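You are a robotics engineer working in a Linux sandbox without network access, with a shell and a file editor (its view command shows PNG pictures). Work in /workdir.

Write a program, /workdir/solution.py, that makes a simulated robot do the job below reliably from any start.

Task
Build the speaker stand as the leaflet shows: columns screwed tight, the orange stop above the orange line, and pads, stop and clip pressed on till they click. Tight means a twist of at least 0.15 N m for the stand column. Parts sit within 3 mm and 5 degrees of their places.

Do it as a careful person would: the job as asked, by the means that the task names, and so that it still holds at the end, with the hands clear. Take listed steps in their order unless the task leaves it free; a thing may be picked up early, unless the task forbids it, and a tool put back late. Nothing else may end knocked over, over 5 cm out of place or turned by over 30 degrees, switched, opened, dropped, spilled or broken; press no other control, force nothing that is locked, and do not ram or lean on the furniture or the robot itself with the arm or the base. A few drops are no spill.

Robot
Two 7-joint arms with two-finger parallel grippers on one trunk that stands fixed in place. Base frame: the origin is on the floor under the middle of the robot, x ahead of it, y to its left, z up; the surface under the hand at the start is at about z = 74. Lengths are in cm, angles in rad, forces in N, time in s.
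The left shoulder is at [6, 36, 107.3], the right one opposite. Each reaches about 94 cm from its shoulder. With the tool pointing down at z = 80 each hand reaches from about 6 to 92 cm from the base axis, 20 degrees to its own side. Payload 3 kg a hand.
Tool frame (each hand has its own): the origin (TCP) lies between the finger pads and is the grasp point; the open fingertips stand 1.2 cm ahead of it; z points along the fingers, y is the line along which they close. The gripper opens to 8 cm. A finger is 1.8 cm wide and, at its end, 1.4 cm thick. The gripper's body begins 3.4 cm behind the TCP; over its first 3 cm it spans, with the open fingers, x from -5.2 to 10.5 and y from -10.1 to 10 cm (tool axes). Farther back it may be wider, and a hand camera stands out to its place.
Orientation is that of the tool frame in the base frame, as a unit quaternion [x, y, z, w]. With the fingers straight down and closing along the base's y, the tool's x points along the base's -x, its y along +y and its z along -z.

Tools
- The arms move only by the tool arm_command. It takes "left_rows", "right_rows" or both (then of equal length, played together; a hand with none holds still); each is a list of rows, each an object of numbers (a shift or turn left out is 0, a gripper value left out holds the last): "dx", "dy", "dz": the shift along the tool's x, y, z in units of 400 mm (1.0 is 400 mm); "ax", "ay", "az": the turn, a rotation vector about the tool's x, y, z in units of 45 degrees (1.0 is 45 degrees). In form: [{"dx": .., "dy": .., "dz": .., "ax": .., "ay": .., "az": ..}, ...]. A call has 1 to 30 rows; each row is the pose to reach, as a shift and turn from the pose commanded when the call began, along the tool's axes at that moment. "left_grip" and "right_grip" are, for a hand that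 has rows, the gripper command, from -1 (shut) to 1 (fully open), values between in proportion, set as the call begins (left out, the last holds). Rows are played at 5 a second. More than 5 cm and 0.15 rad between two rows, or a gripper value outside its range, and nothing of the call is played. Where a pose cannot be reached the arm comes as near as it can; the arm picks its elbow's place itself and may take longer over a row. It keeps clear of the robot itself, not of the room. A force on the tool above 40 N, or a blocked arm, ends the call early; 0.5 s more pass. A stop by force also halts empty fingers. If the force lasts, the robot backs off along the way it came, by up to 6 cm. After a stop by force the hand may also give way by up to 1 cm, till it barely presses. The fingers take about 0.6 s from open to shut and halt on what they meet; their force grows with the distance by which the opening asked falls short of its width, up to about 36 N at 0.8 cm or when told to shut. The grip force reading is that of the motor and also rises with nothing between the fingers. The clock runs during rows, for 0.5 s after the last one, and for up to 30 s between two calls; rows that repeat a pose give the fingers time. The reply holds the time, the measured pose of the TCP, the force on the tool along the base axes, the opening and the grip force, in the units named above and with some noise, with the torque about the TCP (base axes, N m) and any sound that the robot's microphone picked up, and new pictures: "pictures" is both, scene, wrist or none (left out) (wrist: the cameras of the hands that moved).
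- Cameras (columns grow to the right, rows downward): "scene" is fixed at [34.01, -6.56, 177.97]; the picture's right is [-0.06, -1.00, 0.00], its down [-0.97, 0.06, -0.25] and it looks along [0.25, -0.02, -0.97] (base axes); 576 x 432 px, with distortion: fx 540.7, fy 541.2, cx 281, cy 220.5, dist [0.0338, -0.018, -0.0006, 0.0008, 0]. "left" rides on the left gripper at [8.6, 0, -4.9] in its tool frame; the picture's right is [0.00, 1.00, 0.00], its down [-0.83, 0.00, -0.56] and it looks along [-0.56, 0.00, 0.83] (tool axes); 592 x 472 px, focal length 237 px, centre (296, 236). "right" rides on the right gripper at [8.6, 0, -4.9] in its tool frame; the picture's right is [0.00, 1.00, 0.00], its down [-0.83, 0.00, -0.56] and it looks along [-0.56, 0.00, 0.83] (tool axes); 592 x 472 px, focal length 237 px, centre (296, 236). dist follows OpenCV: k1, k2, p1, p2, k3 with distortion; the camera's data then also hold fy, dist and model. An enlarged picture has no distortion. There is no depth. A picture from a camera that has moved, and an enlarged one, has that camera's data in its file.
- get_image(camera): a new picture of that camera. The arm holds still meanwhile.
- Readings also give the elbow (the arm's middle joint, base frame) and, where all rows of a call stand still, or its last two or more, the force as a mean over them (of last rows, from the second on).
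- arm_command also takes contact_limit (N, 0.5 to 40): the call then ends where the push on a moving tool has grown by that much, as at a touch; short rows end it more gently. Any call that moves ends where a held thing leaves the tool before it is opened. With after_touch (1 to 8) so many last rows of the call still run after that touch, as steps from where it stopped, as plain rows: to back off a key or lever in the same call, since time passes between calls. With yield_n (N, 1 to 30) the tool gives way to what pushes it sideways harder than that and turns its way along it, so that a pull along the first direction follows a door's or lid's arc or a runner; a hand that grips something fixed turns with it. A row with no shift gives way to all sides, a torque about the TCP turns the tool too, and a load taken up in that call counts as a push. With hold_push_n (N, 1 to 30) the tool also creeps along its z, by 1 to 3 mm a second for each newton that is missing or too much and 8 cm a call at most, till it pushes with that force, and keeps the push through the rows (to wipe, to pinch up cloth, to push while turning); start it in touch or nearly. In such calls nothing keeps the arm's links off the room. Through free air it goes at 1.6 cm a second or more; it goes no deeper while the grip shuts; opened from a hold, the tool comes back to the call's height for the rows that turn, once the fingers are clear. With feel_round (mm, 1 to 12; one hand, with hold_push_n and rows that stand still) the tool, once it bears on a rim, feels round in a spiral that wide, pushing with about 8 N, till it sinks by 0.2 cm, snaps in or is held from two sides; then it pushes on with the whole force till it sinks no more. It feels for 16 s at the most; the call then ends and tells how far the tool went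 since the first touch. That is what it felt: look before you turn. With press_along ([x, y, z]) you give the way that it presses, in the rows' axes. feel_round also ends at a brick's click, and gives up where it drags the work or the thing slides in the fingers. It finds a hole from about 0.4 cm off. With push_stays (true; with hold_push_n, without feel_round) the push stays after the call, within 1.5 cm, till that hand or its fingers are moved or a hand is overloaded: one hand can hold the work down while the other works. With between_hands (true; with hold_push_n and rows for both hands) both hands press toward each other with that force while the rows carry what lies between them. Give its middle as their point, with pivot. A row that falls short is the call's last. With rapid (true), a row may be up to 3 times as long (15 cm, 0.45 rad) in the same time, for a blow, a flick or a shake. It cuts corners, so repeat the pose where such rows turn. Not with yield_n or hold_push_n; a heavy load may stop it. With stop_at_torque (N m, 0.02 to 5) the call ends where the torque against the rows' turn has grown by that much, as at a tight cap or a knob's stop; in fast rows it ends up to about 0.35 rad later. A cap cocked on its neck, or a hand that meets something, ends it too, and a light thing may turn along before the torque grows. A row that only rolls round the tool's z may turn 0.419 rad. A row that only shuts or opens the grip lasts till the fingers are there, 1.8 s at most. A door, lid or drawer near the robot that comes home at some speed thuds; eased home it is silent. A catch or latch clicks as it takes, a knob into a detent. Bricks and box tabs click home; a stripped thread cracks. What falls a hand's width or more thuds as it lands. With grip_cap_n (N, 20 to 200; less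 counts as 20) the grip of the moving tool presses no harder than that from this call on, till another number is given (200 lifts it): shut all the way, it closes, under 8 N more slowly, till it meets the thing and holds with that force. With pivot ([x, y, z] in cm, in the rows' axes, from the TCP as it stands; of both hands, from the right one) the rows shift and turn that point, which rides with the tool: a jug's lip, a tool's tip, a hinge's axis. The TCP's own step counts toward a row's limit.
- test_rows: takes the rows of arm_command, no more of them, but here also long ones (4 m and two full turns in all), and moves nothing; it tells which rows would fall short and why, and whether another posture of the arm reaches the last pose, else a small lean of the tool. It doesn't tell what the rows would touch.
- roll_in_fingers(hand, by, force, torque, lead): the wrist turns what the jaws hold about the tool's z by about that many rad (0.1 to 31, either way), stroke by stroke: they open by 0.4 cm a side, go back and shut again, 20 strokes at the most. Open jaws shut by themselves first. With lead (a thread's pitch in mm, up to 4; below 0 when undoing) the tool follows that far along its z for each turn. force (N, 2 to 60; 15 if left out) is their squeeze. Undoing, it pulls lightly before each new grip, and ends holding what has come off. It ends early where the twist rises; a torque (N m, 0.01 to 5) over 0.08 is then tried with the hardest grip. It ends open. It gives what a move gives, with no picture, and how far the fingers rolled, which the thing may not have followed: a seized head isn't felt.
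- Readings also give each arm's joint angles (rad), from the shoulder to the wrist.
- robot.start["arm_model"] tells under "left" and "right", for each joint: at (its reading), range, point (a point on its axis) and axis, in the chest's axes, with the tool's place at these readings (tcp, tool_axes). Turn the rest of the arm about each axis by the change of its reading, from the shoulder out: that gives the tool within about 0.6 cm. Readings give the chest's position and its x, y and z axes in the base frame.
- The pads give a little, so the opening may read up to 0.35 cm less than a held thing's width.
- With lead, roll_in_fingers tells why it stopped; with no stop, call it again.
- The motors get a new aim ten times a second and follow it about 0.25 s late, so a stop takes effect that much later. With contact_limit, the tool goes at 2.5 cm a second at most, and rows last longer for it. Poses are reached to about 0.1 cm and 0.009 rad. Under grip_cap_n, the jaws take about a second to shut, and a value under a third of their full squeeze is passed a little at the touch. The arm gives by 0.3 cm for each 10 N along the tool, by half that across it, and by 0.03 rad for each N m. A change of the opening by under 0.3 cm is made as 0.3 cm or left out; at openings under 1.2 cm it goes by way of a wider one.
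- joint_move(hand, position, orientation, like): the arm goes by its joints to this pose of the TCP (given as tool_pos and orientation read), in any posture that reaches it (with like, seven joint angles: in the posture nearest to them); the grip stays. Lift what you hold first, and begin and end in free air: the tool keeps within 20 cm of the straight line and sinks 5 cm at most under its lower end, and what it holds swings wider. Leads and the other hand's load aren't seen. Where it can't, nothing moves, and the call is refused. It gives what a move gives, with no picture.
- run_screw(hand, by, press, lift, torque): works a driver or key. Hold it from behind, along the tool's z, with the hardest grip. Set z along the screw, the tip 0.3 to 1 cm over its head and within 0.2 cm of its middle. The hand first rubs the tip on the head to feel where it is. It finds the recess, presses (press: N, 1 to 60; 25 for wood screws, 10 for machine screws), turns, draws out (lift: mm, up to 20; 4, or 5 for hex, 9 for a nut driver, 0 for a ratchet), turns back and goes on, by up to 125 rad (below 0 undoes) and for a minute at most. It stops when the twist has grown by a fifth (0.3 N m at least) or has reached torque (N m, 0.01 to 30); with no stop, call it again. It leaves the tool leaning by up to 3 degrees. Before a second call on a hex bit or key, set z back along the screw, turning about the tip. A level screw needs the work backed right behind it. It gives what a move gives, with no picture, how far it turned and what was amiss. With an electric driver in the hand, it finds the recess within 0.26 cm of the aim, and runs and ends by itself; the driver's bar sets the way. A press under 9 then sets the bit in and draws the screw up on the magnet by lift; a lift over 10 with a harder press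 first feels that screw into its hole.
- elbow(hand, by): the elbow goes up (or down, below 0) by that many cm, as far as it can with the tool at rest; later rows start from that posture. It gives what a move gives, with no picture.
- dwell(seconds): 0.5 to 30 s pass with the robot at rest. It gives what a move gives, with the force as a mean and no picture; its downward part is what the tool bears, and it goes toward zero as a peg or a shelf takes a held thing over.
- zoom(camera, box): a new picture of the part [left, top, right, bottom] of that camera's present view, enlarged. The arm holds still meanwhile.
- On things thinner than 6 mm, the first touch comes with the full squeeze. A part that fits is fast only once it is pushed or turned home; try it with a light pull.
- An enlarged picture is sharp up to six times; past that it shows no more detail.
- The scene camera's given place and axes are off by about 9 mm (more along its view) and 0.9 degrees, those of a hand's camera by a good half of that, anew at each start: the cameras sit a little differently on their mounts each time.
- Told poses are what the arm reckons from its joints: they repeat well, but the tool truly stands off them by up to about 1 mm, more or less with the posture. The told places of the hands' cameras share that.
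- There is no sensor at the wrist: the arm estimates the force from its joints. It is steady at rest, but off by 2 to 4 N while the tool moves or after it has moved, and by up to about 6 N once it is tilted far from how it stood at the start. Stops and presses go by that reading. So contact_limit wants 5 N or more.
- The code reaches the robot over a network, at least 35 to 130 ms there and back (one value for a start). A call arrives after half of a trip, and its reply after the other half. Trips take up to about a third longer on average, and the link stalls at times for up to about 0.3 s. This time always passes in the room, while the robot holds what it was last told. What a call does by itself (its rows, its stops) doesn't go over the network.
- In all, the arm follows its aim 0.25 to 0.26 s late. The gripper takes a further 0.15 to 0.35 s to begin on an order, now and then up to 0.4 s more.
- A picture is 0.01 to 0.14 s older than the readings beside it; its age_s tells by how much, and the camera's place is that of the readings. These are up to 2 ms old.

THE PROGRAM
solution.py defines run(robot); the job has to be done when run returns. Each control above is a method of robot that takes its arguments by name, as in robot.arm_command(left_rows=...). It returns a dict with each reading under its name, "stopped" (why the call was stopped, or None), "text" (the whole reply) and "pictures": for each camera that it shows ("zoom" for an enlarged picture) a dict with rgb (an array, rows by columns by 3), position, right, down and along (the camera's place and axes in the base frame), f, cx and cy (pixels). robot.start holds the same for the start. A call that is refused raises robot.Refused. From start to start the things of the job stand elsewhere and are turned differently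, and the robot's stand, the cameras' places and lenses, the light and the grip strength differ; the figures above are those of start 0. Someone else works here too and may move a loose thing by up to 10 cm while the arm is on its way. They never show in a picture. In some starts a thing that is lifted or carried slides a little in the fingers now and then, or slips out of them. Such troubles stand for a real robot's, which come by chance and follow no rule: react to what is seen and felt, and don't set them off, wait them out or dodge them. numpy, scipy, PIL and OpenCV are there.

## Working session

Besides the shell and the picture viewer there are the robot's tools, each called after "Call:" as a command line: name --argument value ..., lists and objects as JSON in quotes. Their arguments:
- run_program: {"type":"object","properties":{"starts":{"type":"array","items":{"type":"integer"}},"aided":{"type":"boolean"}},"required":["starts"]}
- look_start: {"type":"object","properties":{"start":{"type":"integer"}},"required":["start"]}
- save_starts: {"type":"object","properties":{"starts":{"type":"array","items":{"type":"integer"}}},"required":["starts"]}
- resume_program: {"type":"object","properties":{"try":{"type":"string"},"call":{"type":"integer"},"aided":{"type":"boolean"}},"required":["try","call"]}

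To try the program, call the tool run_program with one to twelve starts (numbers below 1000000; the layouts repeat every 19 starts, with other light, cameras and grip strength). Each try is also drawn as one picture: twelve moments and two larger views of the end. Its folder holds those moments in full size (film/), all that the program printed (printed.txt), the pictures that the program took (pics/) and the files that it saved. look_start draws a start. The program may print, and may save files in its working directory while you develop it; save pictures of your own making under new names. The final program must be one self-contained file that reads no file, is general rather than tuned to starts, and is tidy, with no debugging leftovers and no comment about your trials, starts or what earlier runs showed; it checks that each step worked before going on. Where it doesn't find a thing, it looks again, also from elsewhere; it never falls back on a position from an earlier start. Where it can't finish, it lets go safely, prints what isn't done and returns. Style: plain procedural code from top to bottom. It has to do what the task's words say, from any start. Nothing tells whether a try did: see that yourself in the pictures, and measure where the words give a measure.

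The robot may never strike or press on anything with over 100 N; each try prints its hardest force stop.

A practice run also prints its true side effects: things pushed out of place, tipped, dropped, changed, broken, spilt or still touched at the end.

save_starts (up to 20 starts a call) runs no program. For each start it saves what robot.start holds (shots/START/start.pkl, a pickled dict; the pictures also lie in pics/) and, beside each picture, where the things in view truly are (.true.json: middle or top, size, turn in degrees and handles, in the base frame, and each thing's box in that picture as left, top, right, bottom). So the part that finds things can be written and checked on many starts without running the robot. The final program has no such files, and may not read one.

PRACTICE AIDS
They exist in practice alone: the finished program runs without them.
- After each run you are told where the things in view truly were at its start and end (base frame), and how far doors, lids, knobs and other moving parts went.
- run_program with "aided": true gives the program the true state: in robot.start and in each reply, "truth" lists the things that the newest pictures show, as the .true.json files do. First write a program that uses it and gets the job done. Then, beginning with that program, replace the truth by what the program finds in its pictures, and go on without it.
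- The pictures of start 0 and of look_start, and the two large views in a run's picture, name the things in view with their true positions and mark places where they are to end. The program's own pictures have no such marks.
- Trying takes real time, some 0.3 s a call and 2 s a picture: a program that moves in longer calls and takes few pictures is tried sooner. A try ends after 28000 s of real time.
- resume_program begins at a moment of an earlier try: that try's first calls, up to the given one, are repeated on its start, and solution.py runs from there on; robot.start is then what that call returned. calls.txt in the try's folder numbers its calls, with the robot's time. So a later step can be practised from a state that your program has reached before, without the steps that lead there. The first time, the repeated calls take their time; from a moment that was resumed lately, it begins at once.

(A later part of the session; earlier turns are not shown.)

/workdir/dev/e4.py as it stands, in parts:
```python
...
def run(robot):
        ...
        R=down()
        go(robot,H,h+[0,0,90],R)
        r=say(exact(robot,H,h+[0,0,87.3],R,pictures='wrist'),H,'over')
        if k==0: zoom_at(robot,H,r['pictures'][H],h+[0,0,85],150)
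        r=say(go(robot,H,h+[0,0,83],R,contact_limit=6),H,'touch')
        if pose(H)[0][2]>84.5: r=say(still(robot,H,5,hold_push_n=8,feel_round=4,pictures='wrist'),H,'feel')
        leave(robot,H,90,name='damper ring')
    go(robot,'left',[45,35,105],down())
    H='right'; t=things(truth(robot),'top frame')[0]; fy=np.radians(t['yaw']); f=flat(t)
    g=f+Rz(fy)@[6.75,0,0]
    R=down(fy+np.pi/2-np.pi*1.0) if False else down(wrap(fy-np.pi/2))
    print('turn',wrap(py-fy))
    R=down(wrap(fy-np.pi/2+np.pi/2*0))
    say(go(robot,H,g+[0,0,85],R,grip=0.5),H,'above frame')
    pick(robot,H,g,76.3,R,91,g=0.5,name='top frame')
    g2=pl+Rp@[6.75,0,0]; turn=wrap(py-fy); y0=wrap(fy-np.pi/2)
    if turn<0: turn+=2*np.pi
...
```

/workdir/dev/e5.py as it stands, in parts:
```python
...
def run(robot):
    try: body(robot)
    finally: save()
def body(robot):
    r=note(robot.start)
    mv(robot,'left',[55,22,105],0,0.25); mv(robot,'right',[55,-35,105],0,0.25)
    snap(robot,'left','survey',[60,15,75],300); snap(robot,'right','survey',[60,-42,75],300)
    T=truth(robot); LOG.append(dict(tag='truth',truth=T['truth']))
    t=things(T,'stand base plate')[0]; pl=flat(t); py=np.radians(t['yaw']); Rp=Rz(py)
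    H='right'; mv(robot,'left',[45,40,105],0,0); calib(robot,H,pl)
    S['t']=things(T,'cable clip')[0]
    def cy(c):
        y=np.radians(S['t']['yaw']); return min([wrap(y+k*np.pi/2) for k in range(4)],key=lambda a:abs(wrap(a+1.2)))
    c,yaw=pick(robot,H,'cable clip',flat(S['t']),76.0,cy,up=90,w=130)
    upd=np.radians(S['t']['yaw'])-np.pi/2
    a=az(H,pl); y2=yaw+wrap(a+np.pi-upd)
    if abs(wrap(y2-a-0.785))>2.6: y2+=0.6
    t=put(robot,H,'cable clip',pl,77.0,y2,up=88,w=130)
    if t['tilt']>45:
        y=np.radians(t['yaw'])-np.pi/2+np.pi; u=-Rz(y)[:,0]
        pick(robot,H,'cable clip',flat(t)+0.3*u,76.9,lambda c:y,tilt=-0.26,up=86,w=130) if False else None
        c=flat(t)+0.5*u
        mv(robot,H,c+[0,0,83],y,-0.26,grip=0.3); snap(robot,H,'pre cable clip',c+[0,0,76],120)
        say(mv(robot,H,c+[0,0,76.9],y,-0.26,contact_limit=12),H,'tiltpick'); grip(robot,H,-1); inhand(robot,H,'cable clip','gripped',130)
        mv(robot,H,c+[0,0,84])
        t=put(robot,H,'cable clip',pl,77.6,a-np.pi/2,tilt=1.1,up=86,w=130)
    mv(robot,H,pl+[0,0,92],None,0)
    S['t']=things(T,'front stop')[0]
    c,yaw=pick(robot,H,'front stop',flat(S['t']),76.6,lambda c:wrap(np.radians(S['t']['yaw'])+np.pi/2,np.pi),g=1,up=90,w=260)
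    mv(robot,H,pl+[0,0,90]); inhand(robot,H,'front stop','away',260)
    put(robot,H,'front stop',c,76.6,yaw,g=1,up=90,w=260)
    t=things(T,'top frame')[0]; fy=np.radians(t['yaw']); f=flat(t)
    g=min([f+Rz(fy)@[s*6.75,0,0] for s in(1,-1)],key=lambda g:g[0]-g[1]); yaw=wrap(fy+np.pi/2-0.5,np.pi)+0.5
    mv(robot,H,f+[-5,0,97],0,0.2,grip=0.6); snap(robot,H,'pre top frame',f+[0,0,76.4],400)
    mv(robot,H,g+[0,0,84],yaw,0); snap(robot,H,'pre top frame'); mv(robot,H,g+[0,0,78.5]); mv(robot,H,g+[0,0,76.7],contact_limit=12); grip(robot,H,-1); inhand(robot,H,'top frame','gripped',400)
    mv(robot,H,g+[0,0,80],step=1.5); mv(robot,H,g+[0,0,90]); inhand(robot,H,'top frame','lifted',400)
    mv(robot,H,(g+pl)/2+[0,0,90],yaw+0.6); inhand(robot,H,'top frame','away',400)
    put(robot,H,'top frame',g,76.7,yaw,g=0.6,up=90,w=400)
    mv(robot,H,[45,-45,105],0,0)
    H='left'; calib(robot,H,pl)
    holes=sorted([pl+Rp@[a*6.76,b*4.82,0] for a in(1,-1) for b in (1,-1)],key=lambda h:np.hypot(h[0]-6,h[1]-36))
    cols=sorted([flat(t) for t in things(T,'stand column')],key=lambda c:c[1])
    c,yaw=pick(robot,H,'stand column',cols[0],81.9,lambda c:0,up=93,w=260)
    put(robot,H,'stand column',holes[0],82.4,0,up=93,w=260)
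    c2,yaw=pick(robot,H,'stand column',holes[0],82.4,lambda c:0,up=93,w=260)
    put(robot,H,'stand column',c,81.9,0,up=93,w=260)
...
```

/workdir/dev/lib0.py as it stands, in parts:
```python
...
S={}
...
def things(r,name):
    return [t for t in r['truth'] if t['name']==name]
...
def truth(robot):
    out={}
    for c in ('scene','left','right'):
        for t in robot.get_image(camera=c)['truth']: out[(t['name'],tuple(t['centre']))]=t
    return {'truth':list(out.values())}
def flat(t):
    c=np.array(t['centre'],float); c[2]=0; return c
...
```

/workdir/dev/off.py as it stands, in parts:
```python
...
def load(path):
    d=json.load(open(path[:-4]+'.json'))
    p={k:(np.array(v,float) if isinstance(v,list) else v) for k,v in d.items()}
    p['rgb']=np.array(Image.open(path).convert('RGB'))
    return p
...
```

Call:
run_program --starts '[8,13]' --aided true

```text
start 8: the program ran to its end; ended at 203 s after 252 calls; force stops 0; side effects: none; picture: runs/009_start8/film.png
truly, at the start (base frame, cm): stand base plate middle [67.0, -17.2, 75.1], turned -110.0 degrees; top frame middle [64.5, -46.0, 76.5], turned 177.0 degrees; damper ring middle [67.8, 18.9, 75.1], turned -90.0 degrees; damper ring middle [67.8, 12.9, 75.1], turned -90.0 degrees; damper ring middle [67.9, 6.9, 75.1], turned -90.0 degrees; damper ring middle [67.9, 0.9, 75.1], turned -90.0 degrees; stand column middle [77.3, 19.0, 79.6], turned -90.0 degrees; cork pad middle [58.8, 18.9, 75.1], turned -90.0 degrees; stand column middle [77.3, 13.0, 79.6], turned -90.0 degrees; cork pad middle [58.8, 12.9, 75.1], turned -90.0 degrees; stand column middle [77.4, 7.0, 79.6], turned -90.0 degrees; cork pad middle [58.9, 6.9, 75.1], turned -90.0 degrees; stand column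 middle [77.4, 1.0, 79.6], turned -90.0 degrees; cork pad middle [58.9, 0.9, 75.1], turned -90.0 degrees; front stop middle [80.4, -39.4, 75.7], turned -91.0 degrees; cable clip middle [79.5, -52.3, 75.2], turned 110.0 degrees
truly, at the end (base frame, cm): stand base plate middle [66.8, -17.2, 75.1], turned -110.0 degrees; top frame middle [64.5, -46.1, 76.5], turned 177.0 degrees; damper ring middle [67.8, 18.9, 75.1], turned -90.0 degrees; damper ring middle [67.8, 12.9, 75.1], turned -90.0 degrees; damper ring middle [67.9, 6.8, 75.1], turned -90.0 degrees; damper ring middle [67.9, 0.9, 75.1], turned -90.0 degrees; stand column middle [77.3, 19.0, 79.6], turned -90.0 degrees; cork pad middle [58.8, 18.9, 75.1], turned -90.0 degrees; stand column middle [77.3, 13.0, 79.6], turned -90.0 degrees; cork pad middle [58.8, 12.9, 75.1], turned -90.0 degrees; stand column middle [77.4, 7.0, 79.6], turned -90.0 degrees; cork pad middle [58.9, 6.9, 75.1], turned -90.0 degrees; stand column middle [77.4, 0.9, 79.6], turned -89.0 degrees; cork pad middle [58.9, 0.9, 75.1], turned -90.0 degrees; front stop middle [78.6, -39.8, 75.7], turned -93.0 degrees; cable clip middle [66.8, -17.1, 76.8], turned -162.0 degrees
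 -93.0, 0) []
   lifted front stop open 6.94 rel ([0.02, 0.01, 0.94], -93.0, 0) []
   away front stop open 6.94 rel ([-0.05, -0.04, 0.89], -93.0, 0) []
   carried front stop open 6.94 rel ([-0.01, 0.01, 0.88], -93.0, 0) []
   put [79.75, -39.9, 76.63] [0.0, 1.9, -0.2] 6.94 t=84.4 ['the force on the tool changed by as much as was asked']
   post [79.8, -39.9, 75.7] -93.0 0 aim [ 79.7 -39.9]
   gripped top frame open 3.47 rel ([0.07, -6.79, 0.54], 177.0, 0) []
   lifted top frame open 3.47 rel ([0.03, -6.8, 0.56], 177.0, 0) []
   away top frame open 3.47 rel ([0.06, -6.77, 0.56], -149.0, 0) []
   carried top frame open 3.47 rel ([0.04, -6.81, 0.55], 177.0, 0) []
   put [57.72, -45.69, 77.01] [0.6, 1.7, -2.5] 3.47 t=105.8 ['the force on the tool changed by as much as was asked']
   post [64.5, -46.1, 76.5] 177.0 0 aim [ 57.76 -45.65]
   gripped stand column open 2.35 rel ([0.06, -0.16, 2.18], -90.0, 1) []
   lifted stand column open 2.35 rel ([0.01, -0.07, 2.22], -90.0, 1) []
   carried stand column open 2.35 rel ([0.06, -0.11, 2.2], -90.0, 0) []
   put [64.81, -9.11, 82.38] [0.3, 3.5, 1.2] 2.35 t=140.7 ['the force on the tool changed by as much as was asked']
   post [64.8, -9.2, 80.2] -88.0 0 aim [64.78 -9.2 ]
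   gripped stand column open 2.35 rel ([-0.02, -0.1, 2.19], -89.0, 0) []
   lifted stand column open 2.35 rel ([0.03, -0.14, 2.25], -89.0, 1) []
   carried stand column open 2.35 rel ([-0.02, -0.12, 2.21], -89.0, 0) []
   put [77.43, 0.97, 81.89] [0.6, 0.9, -0.4] 2.35 t=158.3 ['the force on the tool changed by as much as was asked']
   post [77.4, 0.9, 79.6] -89.0 0 aim [77.4  1. ]
   gripped damper ring open 2.58 rel ([0.06, -0.14, 0.73], -90.0, 0) []
   lifted damper ring open 2.55 rel ([0.09, -0.11, 0.73], -90.0, 0) []
   away damper ring open 2.55 rel ([0.05, -0.06, 0.8], -89.0, 0) []
   carried damper ring open 2.55 rel ([0.04, -0.11, 0.74], -90.0, 0) []
   put [67.95, 6.89, 75.84] [0.8, 1.7, 0.6] 2.55 t=179.3 ['the force on the tool changed by as much as was asked']
   post [67.9, 6.8, 75.1] -90.0 0 aim [67.9  6.9]
   gripped cork pad open 2.89 rel ([-0.02, -0.14, 0.79], -90.0, 0) []
   lifted cork pad open 2.89 rel ([0.01, -0.12, 0.76], -90.0, 1) []
   away cork pad open 2.89 rel ([0.08, -0.09, 0.77], -90.0, 0) []
   carried cork pad open 2.89 rel ([-0.04, -0.08, 0.76], -89.0, 0) []
   put [58.93, 6.94, 75.9] [1.9, 0.6, 0.6] 2.89 t=199.7 ['the force on the tool changed by as much as was asked']
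   post [58.9, 6.9, 75.1] -90.0 0 aim [58.9  6.9]

start 13: the program ran to its end; ended at 209 s after 251 calls; force stops 0; side effects: none; picture: runs/009_start13/film.png
truly, at the start (base frame, cm): stand base plate middle [59.6, -18.8, 75.1], turned 89.0 degrees; top frame middle [56.4, -52.4, 76.3], turned 166.0 degrees; damper ring middle [62.9, 20.3, 75.1], turned -90.0 degrees; damper ring middle [62.9, 14.3, 75.1], turned -90.0 degrees; damper ring middle [62.9, 8.3, 75.1], turned -90.0 degrees; damper ring middle [62.9, 2.3, 75.1], turned -90.0 degrees; stand column middle [72.4, 20.3, 79.6], turned -90.0 degrees; cork pad middle [53.9, 20.3, 75.1], turned -90.0 degrees; stand column middle [72.4, 14.3, 79.6], turned -90.0 degrees; cork pad middle [53.9, 14.3, 75.1], turned -90.0 degrees; stand column middle [72.4, 8.3, 79.6], turned -90.0 degrees; cork pad middle [53.9, 8.3, 75.1], turned -90.0 degrees; stand column middle [72.4, 2.3, 79.6], turned -90.0 degrees; cork pad middle [53.9, 2.3, 75.1], turned -90.0 degrees; front stop middle [74.7, -38.5, 75.7], turned -87.0 degrees; cable clip middle [76.7, -47.9, 75.2], turned 146.0 degrees
truly, at the end (base frame, cm): stand base plate middle [59.4, -18.6, 75.1], turned 89.0 degrees; top frame middle [56.4, -52.6, 76.3], turned 166.0 degrees; damper ring middle [62.9, 20.3, 75.1], turned -90.0 degrees; damper ring middle [62.9, 14.3, 75.1], turned -90.0 degrees; damper ring middle [62.8, 8.3, 75.1], turned -90.0 degrees; damper ring middle [62.9, 2.3, 75.1], turned -90.0 degrees; stand column middle [72.4, 20.3, 79.6], turned -90.0 degrees; cork pad middle [53.9, 20.3, 75.1], turned -90.0 degrees; stand column middle [72.4, 14.3, 79.6], turned -90.0 degrees; cork pad middle [53.9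, 14.3, 75.1], turned -90.0 degrees; stand column middle [72.4, 8.3, 79.6], turned -90.0 degrees; cork pad middle [53.9, 8.4, 75.1], turned -90.0 degrees; stand column middle [72.4, 2.3, 79.6], turned -90.0 degrees; cork pad middle [53.9, 2.3, 75.1], turned -90.0 degrees; front stop middle [74.5, -38.9, 75.7], turned -88.0 degrees; cable clip middle [59.3, -18.3, 76.8], turned -162.0 degrees
 0.02, 0.91], -88.0, 0) []
   lifted front stop open 6.93 rel ([-0.0, 0.06, 0.87], -88.0, 0) []
   away front stop open 6.93 rel ([0.06, 0.0, 0.89], -88.0, 0) []
   carried front stop open 6.93 rel ([-0.01, -0.01, 0.88], -89.0, 0) []
   put [74.57, -39.02, 76.6] [0.0, 0.7, 1.5] 6.93 t=81.6 ['the force on the tool changed by as much as was asked']
   post [74.5, -38.9, 75.7] -88.0 0 aim [ 74.5 -39. ]
   gripped top frame open 3.46 rel ([0.29, -6.7, 0.38], 165.0, 2) []
   lifted top frame open 3.46 rel ([0.28, -6.72, 0.34], 166.0, 2) []
   away top frame open 3.46 rel ([0.24, -6.75, 0.39], -160.0, 2) []
   carried top frame open 3.46 rel ([0.21, -6.74, 0.35], 166.0, 2) []
   put [49.85, -50.8, 76.69] [0.8, 0.4, -1.2] 3.46 t=104.6 ['the force on the tool changed by as much as was asked']
   post [56.4, -52.6, 76.3] 166.0 2 aim [ 49.85 -50.77]
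   gripped stand column open 2.4 rel ([0.03, 0.01, 2.16], -90.0, 0) []
   lifted stand column open 2.4 rel ([-0.04, 0.0, 2.22], -90.0, 0) []
   carried stand column open 2.4 rel ([0.01, 0.04, 2.19], -90.0, 0) []
   put [54.83, -11.94, 82.73] [1.4, -1.5, -1.0] 2.4 t=140.8 ['the force on the tool changed by as much as was asked']
   post [54.9, -12.0, 80.2] -90.0 0 aim [ 54.9  -11.96]
   gripped stand column open 2.4 rel ([-0.01, 0.01, 2.15], -90.0, 0) []
   lifted stand column open 2.4 rel ([-0.05, 0.01, 2.24], -90.0, 0) []
   carried stand column open 2.4 rel ([-0.02, 0.02, 2.15], -90.0, 0) []
   put [72.49, 2.32, 81.83] [0.8, -0.8, 0.1] 2.4 t=159.4 ['the force on the tool changed by as much as was asked']
   post [72.4, 2.3, 79.6] -90.0 0 aim [72.4  2.3]
   gripped damper ring open 2.54 rel ([0.02, 0.0, 0.81], -90.0, 0) []
   lifted damper ring open 2.51 rel ([0.02, -0.02, 0.79], -90.0, 0) []
   away damper ring open 2.51 rel ([0.06, -0.04, 0.81], -90.0, 0) []
   carried damper ring open 2.51 rel ([0.02, -0.03, 0.87], -90.0, 0) []
   put [62.84, 8.34, 75.9] [1.1, -0.7, -0.4] 2.51 t=182.5 ['the force on the tool changed by as much as was asked']
   post [62.8, 8.3, 75.1] -90.0 0 aim [62.9  8.3]
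   gripped cork pad open 2.9 rel ([-0.02, -0.03, 0.72], -90.0, 0) []
   lifted cork pad open 2.9 rel ([0.01, 0.01, 0.75], -90.0, 0) []
   away cork pad open 2.9 rel ([-0.02, -0.02, 0.7], -90.0, 0) []
   carried cork pad open 2.9 rel ([-0.02, 0.02, 0.75], -90.0, 1) []
   put [53.87, 8.34, 75.83] [1.5, -0.9, -0.4] 2.9 t=205.5 ['the force on the tool changed by as much as was asked']
   post [53.9, 8.4, 75.1] -90.0 0 aim [53.9  8.3]
```

```bash
cd /workdir; for d in $(ls -d runs/* | tail -2); do ls $d; cut -c1-200 $d/printed.txt; done
```

```text
calls.txt
film
film.png
log.pkl
pics
printed.txt
solution.py
   gripped cable clip open 2.74 rel ([0.83, 0.01, 1.29], 144.0, 90) []
   lifted cable clip open 2.74 rel ([0.9, 0.06, 1.31], 144.0, 91) []
   carried cable clip open 2.74 rel ([0.86, 0.05, 1.28], -74.0, 90) []
   put [59.59, -18.75, 77.49] [0.8, 1.9, -1.6] 2.74 t=35.2 ['the force on the tool changed by as much as was asked']
   post [59.8, -19.6, 76.2] -73.0 90 aim [ 59.6 -18.8]
tiltpick [59.26, -19.67, 76.89] [0.7, 0.0, 0.8] 5.25 t=44.4 []
   gripped cable clip open 2.54 rel ([-0.38, -0.0, 0.82], -73.0, 90) []
   carried cable clip open 2.54 rel ([-0.44, -0.07, 0.85], -162.0, 13) []
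   put [59.65, -18.76, 77.92] [0.1, -2.5, 1.5] 2.54 t=54.2 ['the force on the tool changed by as much as was asked']
   post [59.5, -18.6, 76.8] -162.0 0 aim [ 59.6 -18.8]
MOVED front stop [ 74.7 -38.5   0. ] {'name': 'front stop', 'centre': [74.5, -39.0, 75.7], 'size': [7.0, 1.4, 2.6], 'yaw': -88.0, 'tilt': 0, 'foot_top_z': [74.4, 77.0]}
   gripped front stop open 6.93 rel ([0.02, 0.02, 0.91], -88.0, 0) []
   lifted front stop open 6.93 rel ([-0.0, 0.06, 0.87], -88.0, 0) []
   away front stop open 6.93 rel ([0.06, 0.0, 0.89], -88.0, 0) []
   carried front stop open 6.93 rel ([-0.01, -0.01, 0.88], -89.0, 0) []
   put [74.57, -39.02, 76.6] [0.0, 0.7, 1.5] 6.93 t=81.6 ['the force on the tool changed by as much as was asked']
   post [74.5, -38.9, 75.7] -88.0 0 aim [ 74.5 -39. ]
   gripped top frame open 3.46 rel ([0.29, -6.7, 0.38], 165.0, 2) []
   lifted top frame open 3.46 rel ([0.28, -6.72, 0.34], 166.0, 2) []
   away top frame open 3.46 rel ([0.24, -6.75, 0.39], -160.0, 2) []
   carried top frame open 3.46 rel ([0.21, -6.74, 0.35], 166.0, 2) []
   put [49.85, -50.8, 76.69] [0.8, 0.4, -1.2] 3.46 t=104.6 ['the force on the tool changed by as much as was asked']
   post [56.4, -52.6, 76.3] 166.0 2 aim [ 49.85 -50.77]
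   gripped stand column open 2.4 rel ([0.03, 0.01, 2.16], -90.0, 0) []
   lifted stand column open 2.4 rel ([-0.04, 0.0, 2.22], -90.0, 0) []
   carried stand column open 2.4 rel ([0.01, 0.04, 2.19], -90.0, 0) []
   put [54.83, -11.94, 82.73] [1.4, -1.5, -1.0] 2.4 t=140.8 ['the force on the tool changed by as much as was asked']
   post [54.9, -12.0, 80.2] -90.0 0 aim [ 54.9  -11.96]
   gripped stand column open 2.4 rel ([-0.01, 0.01, 2.15], -90.0, 0) []
   lifted stand column open 2.4 rel ([-0.05, 0.01, 2.24], -90.0, 0) []
   carried stand column open 2.4 rel ([-0.02, 0.02, 2.15], -90.0, 0) []
   put [72.49, 2.32, 81.83] [0.8, -0.8, 0.1] 2.4 t=159.4 ['the force on the tool changed by as much as was asked']
   post [72.4, 2.3, 79.6] -90.0 0 aim [72.4  2.3]
   gripped damper ring open 2.54 rel ([0.02, 0.0, 0.81], -90.0, 0) []
   lifted damper ring open 2.51 rel ([0.02, -0.02, 0.79], -90.0, 0) []
   away damper ring open 2.51 rel ([0.06, -0.04, 0.81], -90.0, 0) []
   carried damper ring open 2.51 rel ([0.02, -0.03, 0.87], -90.0, 0) []
   put [62.84, 8.34, 75.9] [1.1, -0.7, -0.4] 2.51 t=182.5 ['the force on the tool changed by as much as was asked']
   post [62.8, 8.3, 75.1] -90.0 0 aim [62.9  8.3]
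   gripped cork pad open 2.9 rel ([-0.02, -0.03, 0.72], -90.0, 0) []
   lifted cork pad open 2.9 rel ([0.01, 0.01, 0.75], -90.0, 0) []
   away cork pad open 2.9 rel ([-0.02, -0.02, 0.7], -90.0, 0) []
   carried cork pad open 2.9 rel ([-0.02, 0.02, 0.75], -90.0, 1) []
   put [53.87, 8.34, 75.83] [1.5, -0.9, -0.4] 2.9 t=205.5 ['the force on the tool changed by as much as was asked']
   post [53.9, 8.4, 75.1] -90.0 0 aim [53.9  8.3]
calls.txt
film
film.png
log.pkl
pics
printed.txt
solution.py
   gripped cable clip open 2.75 rel ([-0.03, 0.01, 1.27], 111.0, 90) []
   lifted cable clip open 2.75 rel ([0.0, 0.04, 1.32], 111.0, 91) []
   carried cable clip open 2.75 rel ([0.04, -0.02, 1.31], -72.0, 90) []
   put [67.0, -17.23, 77.48] [-0.1, 0.8, -0.2] 2.75 t=37.4 ['the force on the tool changed by as much as was asked']
   post [67.0, -17.3, 76.2] -72.0 90 aim [ 67.  -17.2]
tiltpick [66.5, -17.43, 76.88] [0.8, 2.3, -1.1] 5.13 t=46.6 []
   gripped cable clip open 2.55 rel ([-0.44, -0.05, 0.79], -72.0, 90) []
   carried cable clip open 2.55 rel ([-0.32, -0.0, 0.85], -163.0, 12) []
   put [67.0, -17.29, 77.93] [1.1, 5.0, -1.0] 2.55 t=55.8 ['the force on the tool changed by as much as was asked']
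   post [67.0, -17.0, 76.8] -163.0 0 aim [ 67.  -17.2]
MOVED front stop [ 80.4 -39.4   0. ] {'name': 'front stop', 'centre': [79.7, -39.9, 75.7], 'size': [7.0, 1.4, 2.6], 'yaw': -93.0, 'tilt': 0, 'foot_top_z': [74.4, 77.0]}
   gripped front stop open 6.94 rel ([-0.04, 0.05, 0.92], -93.0, 0) []
   lifted front stop open 6.94 rel ([0.02, 0.01, 0.94], -93.0, 0) []
   away front stop open 6.94 rel ([-0.05, -0.04, 0.89], -93.0, 0) []
   carried front stop open 6.94 rel ([-0.01, 0.01, 0.88], -93.0, 0) []
   put [79.75, -39.9, 76.63] [0.0, 1.9, -0.2] 6.94 t=84.4 ['the force on the tool changed by as much as was asked']
   post [79.8, -39.9, 75.7] -93.0 0 aim [ 79.7 -39.9]
   gripped top frame open 3.47 rel ([0.07, -6.79, 0.54], 177.0, 0) []
   lifted top frame open 3.47 rel ([0.03, -6.8, 0.56], 177.0, 0) []
   away top frame open 3.47 rel ([0.06, -6.77, 0.56], -149.0, 0) []
   carried top frame open 3.47 rel ([0.04, -6.81, 0.55], 177.0, 0) []
   put [57.72, -45.69, 77.01] [0.6, 1.7, -2.5] 3.47 t=105.8 ['the force on the tool changed by as much as was asked']
   post [64.5, -46.1, 76.5] 177.0 0 aim [ 57.76 -45.65]
   gripped stand column open 2.35 rel ([0.06, -0.16, 2.18], -90.0, 1) []
   lifted stand column open 2.35 rel ([0.01, -0.07, 2.22], -90.0, 1) []
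   carried stand column open 2.35 rel ([0.06, -0.11, 2.2], -90.0, 0) []
   put [64.81, -9.11, 82.38] [0.3, 3.5, 1.2] 2.35 t=140.7 ['the force on the tool changed by as much as was asked']
   post [64.8, -9.2, 80.2] -88.0 0 aim [64.78 -9.2 ]
   gripped stand column open 2.35 rel ([-0.02, -0.1, 2.19], -89.0, 0) []
   lifted stand column open 2.35 rel ([0.03, -0.14, 2.25], -89.0, 1) []
   carried stand column open 2.35 rel ([-0.02, -0.12, 2.21], -89.0, 0) []
   put [77.43, 0.97, 81.89] [0.6, 0.9, -0.4] 2.35 t=158.3 ['the force on the tool changed by as much as was asked']
   post [77.4, 0.9, 79.6] -89.0 0 aim [77.4  1. ]
   gripped damper ring open 2.58 rel ([0.06, -0.14, 0.73], -90.0, 0) []
   lifted damper ring open 2.55 rel ([0.09, -0.11, 0.73], -90.0, 0) []
   away damper ring open 2.55 rel ([0.05, -0.06, 0.8], -89.0, 0) []
   carried damper ring open 2.55 rel ([0.04, -0.11, 0.74], -90.0, 0) []
   put [67.95, 6.89, 75.84] [0.8, 1.7, 0.6] 2.55 t=179.3 ['the force on the tool changed by as much as was asked']
   post [67.9, 6.8, 75.1] -90.0 0 aim [67.9  6.9]
   gripped cork pad open 2.89 rel ([-0.02, -0.14, 0.79], -90.0, 0) []
   lifted cork pad open 2.89 rel ([0.01, -0.12, 0.76], -90.0, 1) []
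   away cork pad open 2.89 rel ([0.08, -0.09, 0.77], -90.0, 0) []
   carried cork pad open 2.89 rel ([-0.04, -0.08, 0.76], -89.0, 0) []
   put [58.93, 6.94, 75.9] [1.9, 0.6, 0.6] 2.89 t=199.7 ['the force on the tool changed by as much as was asked']
   post [58.9, 6.9, 75.1] -90.0 0 aim [58.9  6.9]
```

```bash
cd /workdir; python3 - <<'EOF'
import pickle,numpy as np
for d in ('009_start8','009_start13'):
    L=pickle.load(open(f'runs/{d}/log.pkl','rb')); last={}
    for i,e in enumerate(L):
        for t in e['truth']:
            if t['name'] in('front stop','stand base plate','top frame'):
                c=np.array(t['centre'])
                if t['name'] in last and np.linalg.norm(c-last[t['name']][0])>0.15 and c[2]<76.6 and last[t['name']][0][2]<76.6: print(d,i,e['tag'],t['name'],last[t['name']],c,t['yaw'])
                last[t['name']]=(c,i)
    print([(i,e['tag']) for i,e in enumerate(L)] if d.endswith('8') else '')
EOF
```

```text
009_start8 9 held cable clip top frame (array([ 64.5, -46. ,  76.5]), 8) [ 63.5 -46.1  76.5] 176.0
009_start8 9 held cable clip front stop (array([ 80.4, -39.4,  75.7]), 8) [ 79.7 -39.9  75.7] -93.0
009_start8 26 held top frame top frame (array([ 63.5, -46.1,  76.5]), 25) [ 64.7 -46.1  76.5] 177.0
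009_start8 26 held top frame front stop (array([ 79.8, -39.9,  75.7]), 25) [ 78.6 -39.8  75.7] -93.0
[(0, 'survey'), (1, 'survey'), (2, 'truth'), (3, 'calib'), (4, 'calib'), (5, 'calib'), (6, 'calib'), (7, 'calib'), (8, 'pre cable clip'), (9, 'held cable clip'), (10, 'held cable clip'), (11, 'held cable clip'), (12, 'post cable clip'), (13, 'pre cable clip'), (14, 'held cable clip'), (15, 'held cable clip'), (16, 'post cable clip'), (17, 'pre front stop'), (18, 'pre front stop'), (19, 'held front stop'), (20, 'held front stop'), (21, 'held front stop'), (22, 'held front stop'), (23, 'post front stop'), (24, 'pre top frame'), (25, 'pre top frame'), (26, 'held top frame'), (27, 'held top frame'), (28, 'held top frame'), (29, 'held top frame'), (30, 'post top frame'), (31, 'calib'), (32, 'calib'), (33, 'calib'), (34, 'calib'), (35, 'calib'), (36, 'pre stand column'), (37, 'held stand column'), (38, 'held stand column'), (39, 'held stand column'), (40, 'post stand column'), (41, 'pre stand column'), (42, 'held stand column'), (43, 'held stand column'), (44, 'held stand column'), (45, 'post stand column'), (46, 'pre damper ring'), (47, 'held damper ring'), (48, 'held damper ring'), (49, 'held damper ring'), (50, 'held damper ring'), (51, 'post damper ring'), (52, 'pre cork pad'), (53, 'held cork pad'), (54, 'held cork pad'), (55, 'held cork pad'), (56, 'held cork pad'), (57, 'post cork pad')]
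009_start13 9 held cable clip top frame (array([ 56.4, -52.4,  76.3]), 8) [ 55.9 -52.6  76.3] 165.0
009_start13 9 held cable clip front stop (array([ 74.7, -38.5,  75.7]), 8) [ 74.5 -39.   75.7] -88.0
009_start13 26 held top frame top frame (array([ 55.9, -52.6,  76.3]), 25) [ 56.3 -52.7  76.3] 165.0
009_start13 43 held stand column stand base plate (array([ 59.6, -18.8,  75.1]), 42) [ 59.4 -18.6  75.1] 89.0
```

View /workdir/runs/009_start13/film.png

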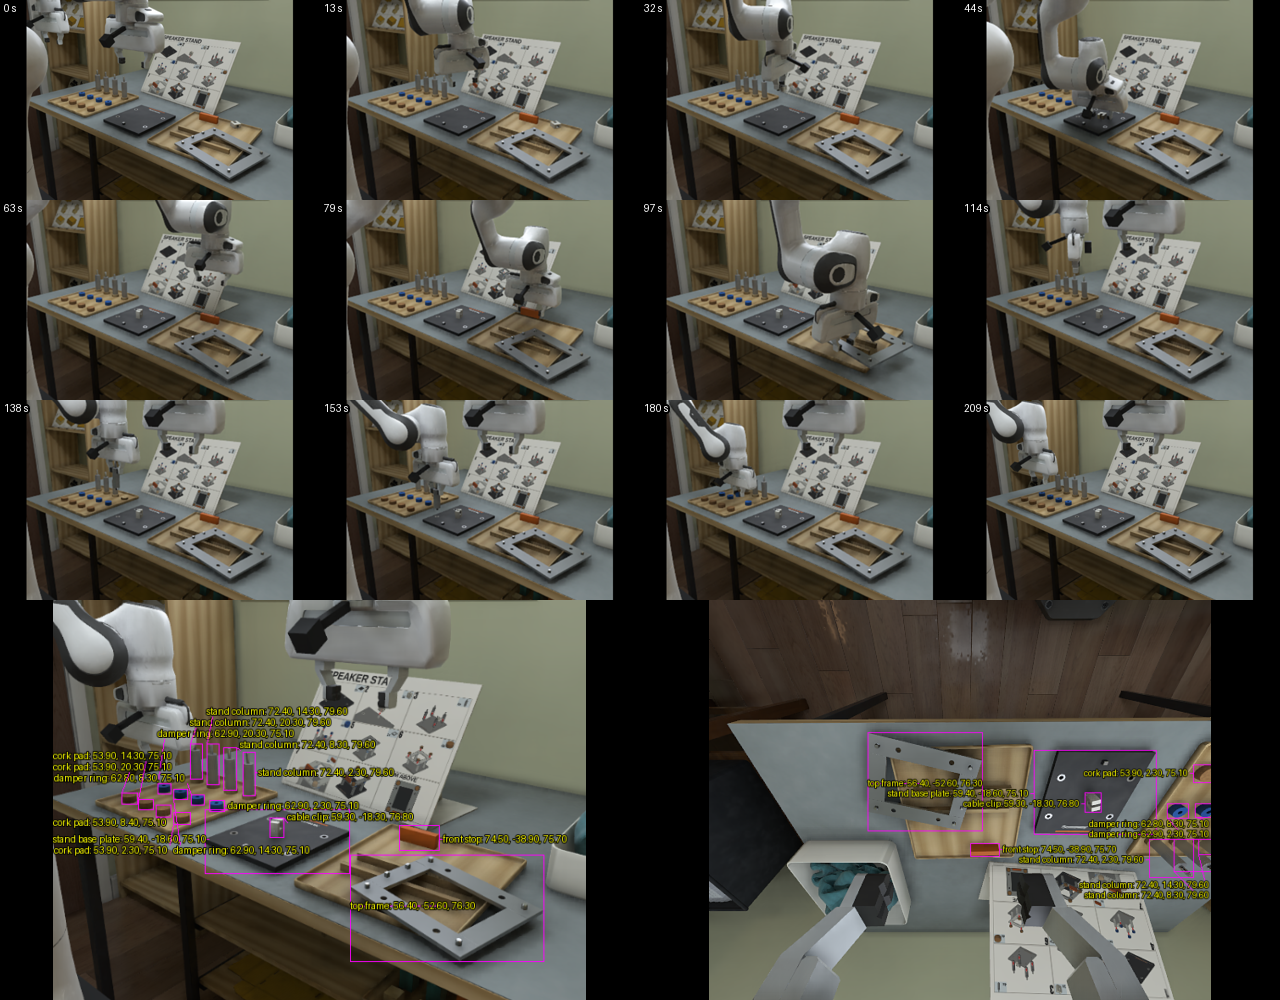

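```bash
cd /workdir; python3 - <<'EOF'
s=open('dev/e5.py').read()
s=s.replace("flat(S['t']),76.0,cy","flat(S['t']),76.45,cy").replace("pl,77.0,y2","pl,77.4,y2").replace("[0,0,76.7],contact_limit=12","[0,0,77.1],contact_limit=12").replace("g,76.7,yaw","g,77.0,yaw")
s=s.replace("    t=things(T,'top frame')[0]; fy","    t=things(truth(robot),'top frame')[0]; fy")
s=s.replace("tilt=1.1,up=86","tilt=1.05,up=86")
s='''import builtins
_F=open('out.txt','w')
def print(*a): builtins.print(*a,file=_F,flush=True)
'''+s
s=s.replace("    try: body(robot)\n","    try: body(robot)\n    except Exception as e:\n        import traceback; print(traceback.format_exc())\n")
open('dev/e5.py','w').write(s)
EOF
cat dev/lib0.py dev/lib1.py dev/e5.py > solution.py
```

```text
(no output)
```

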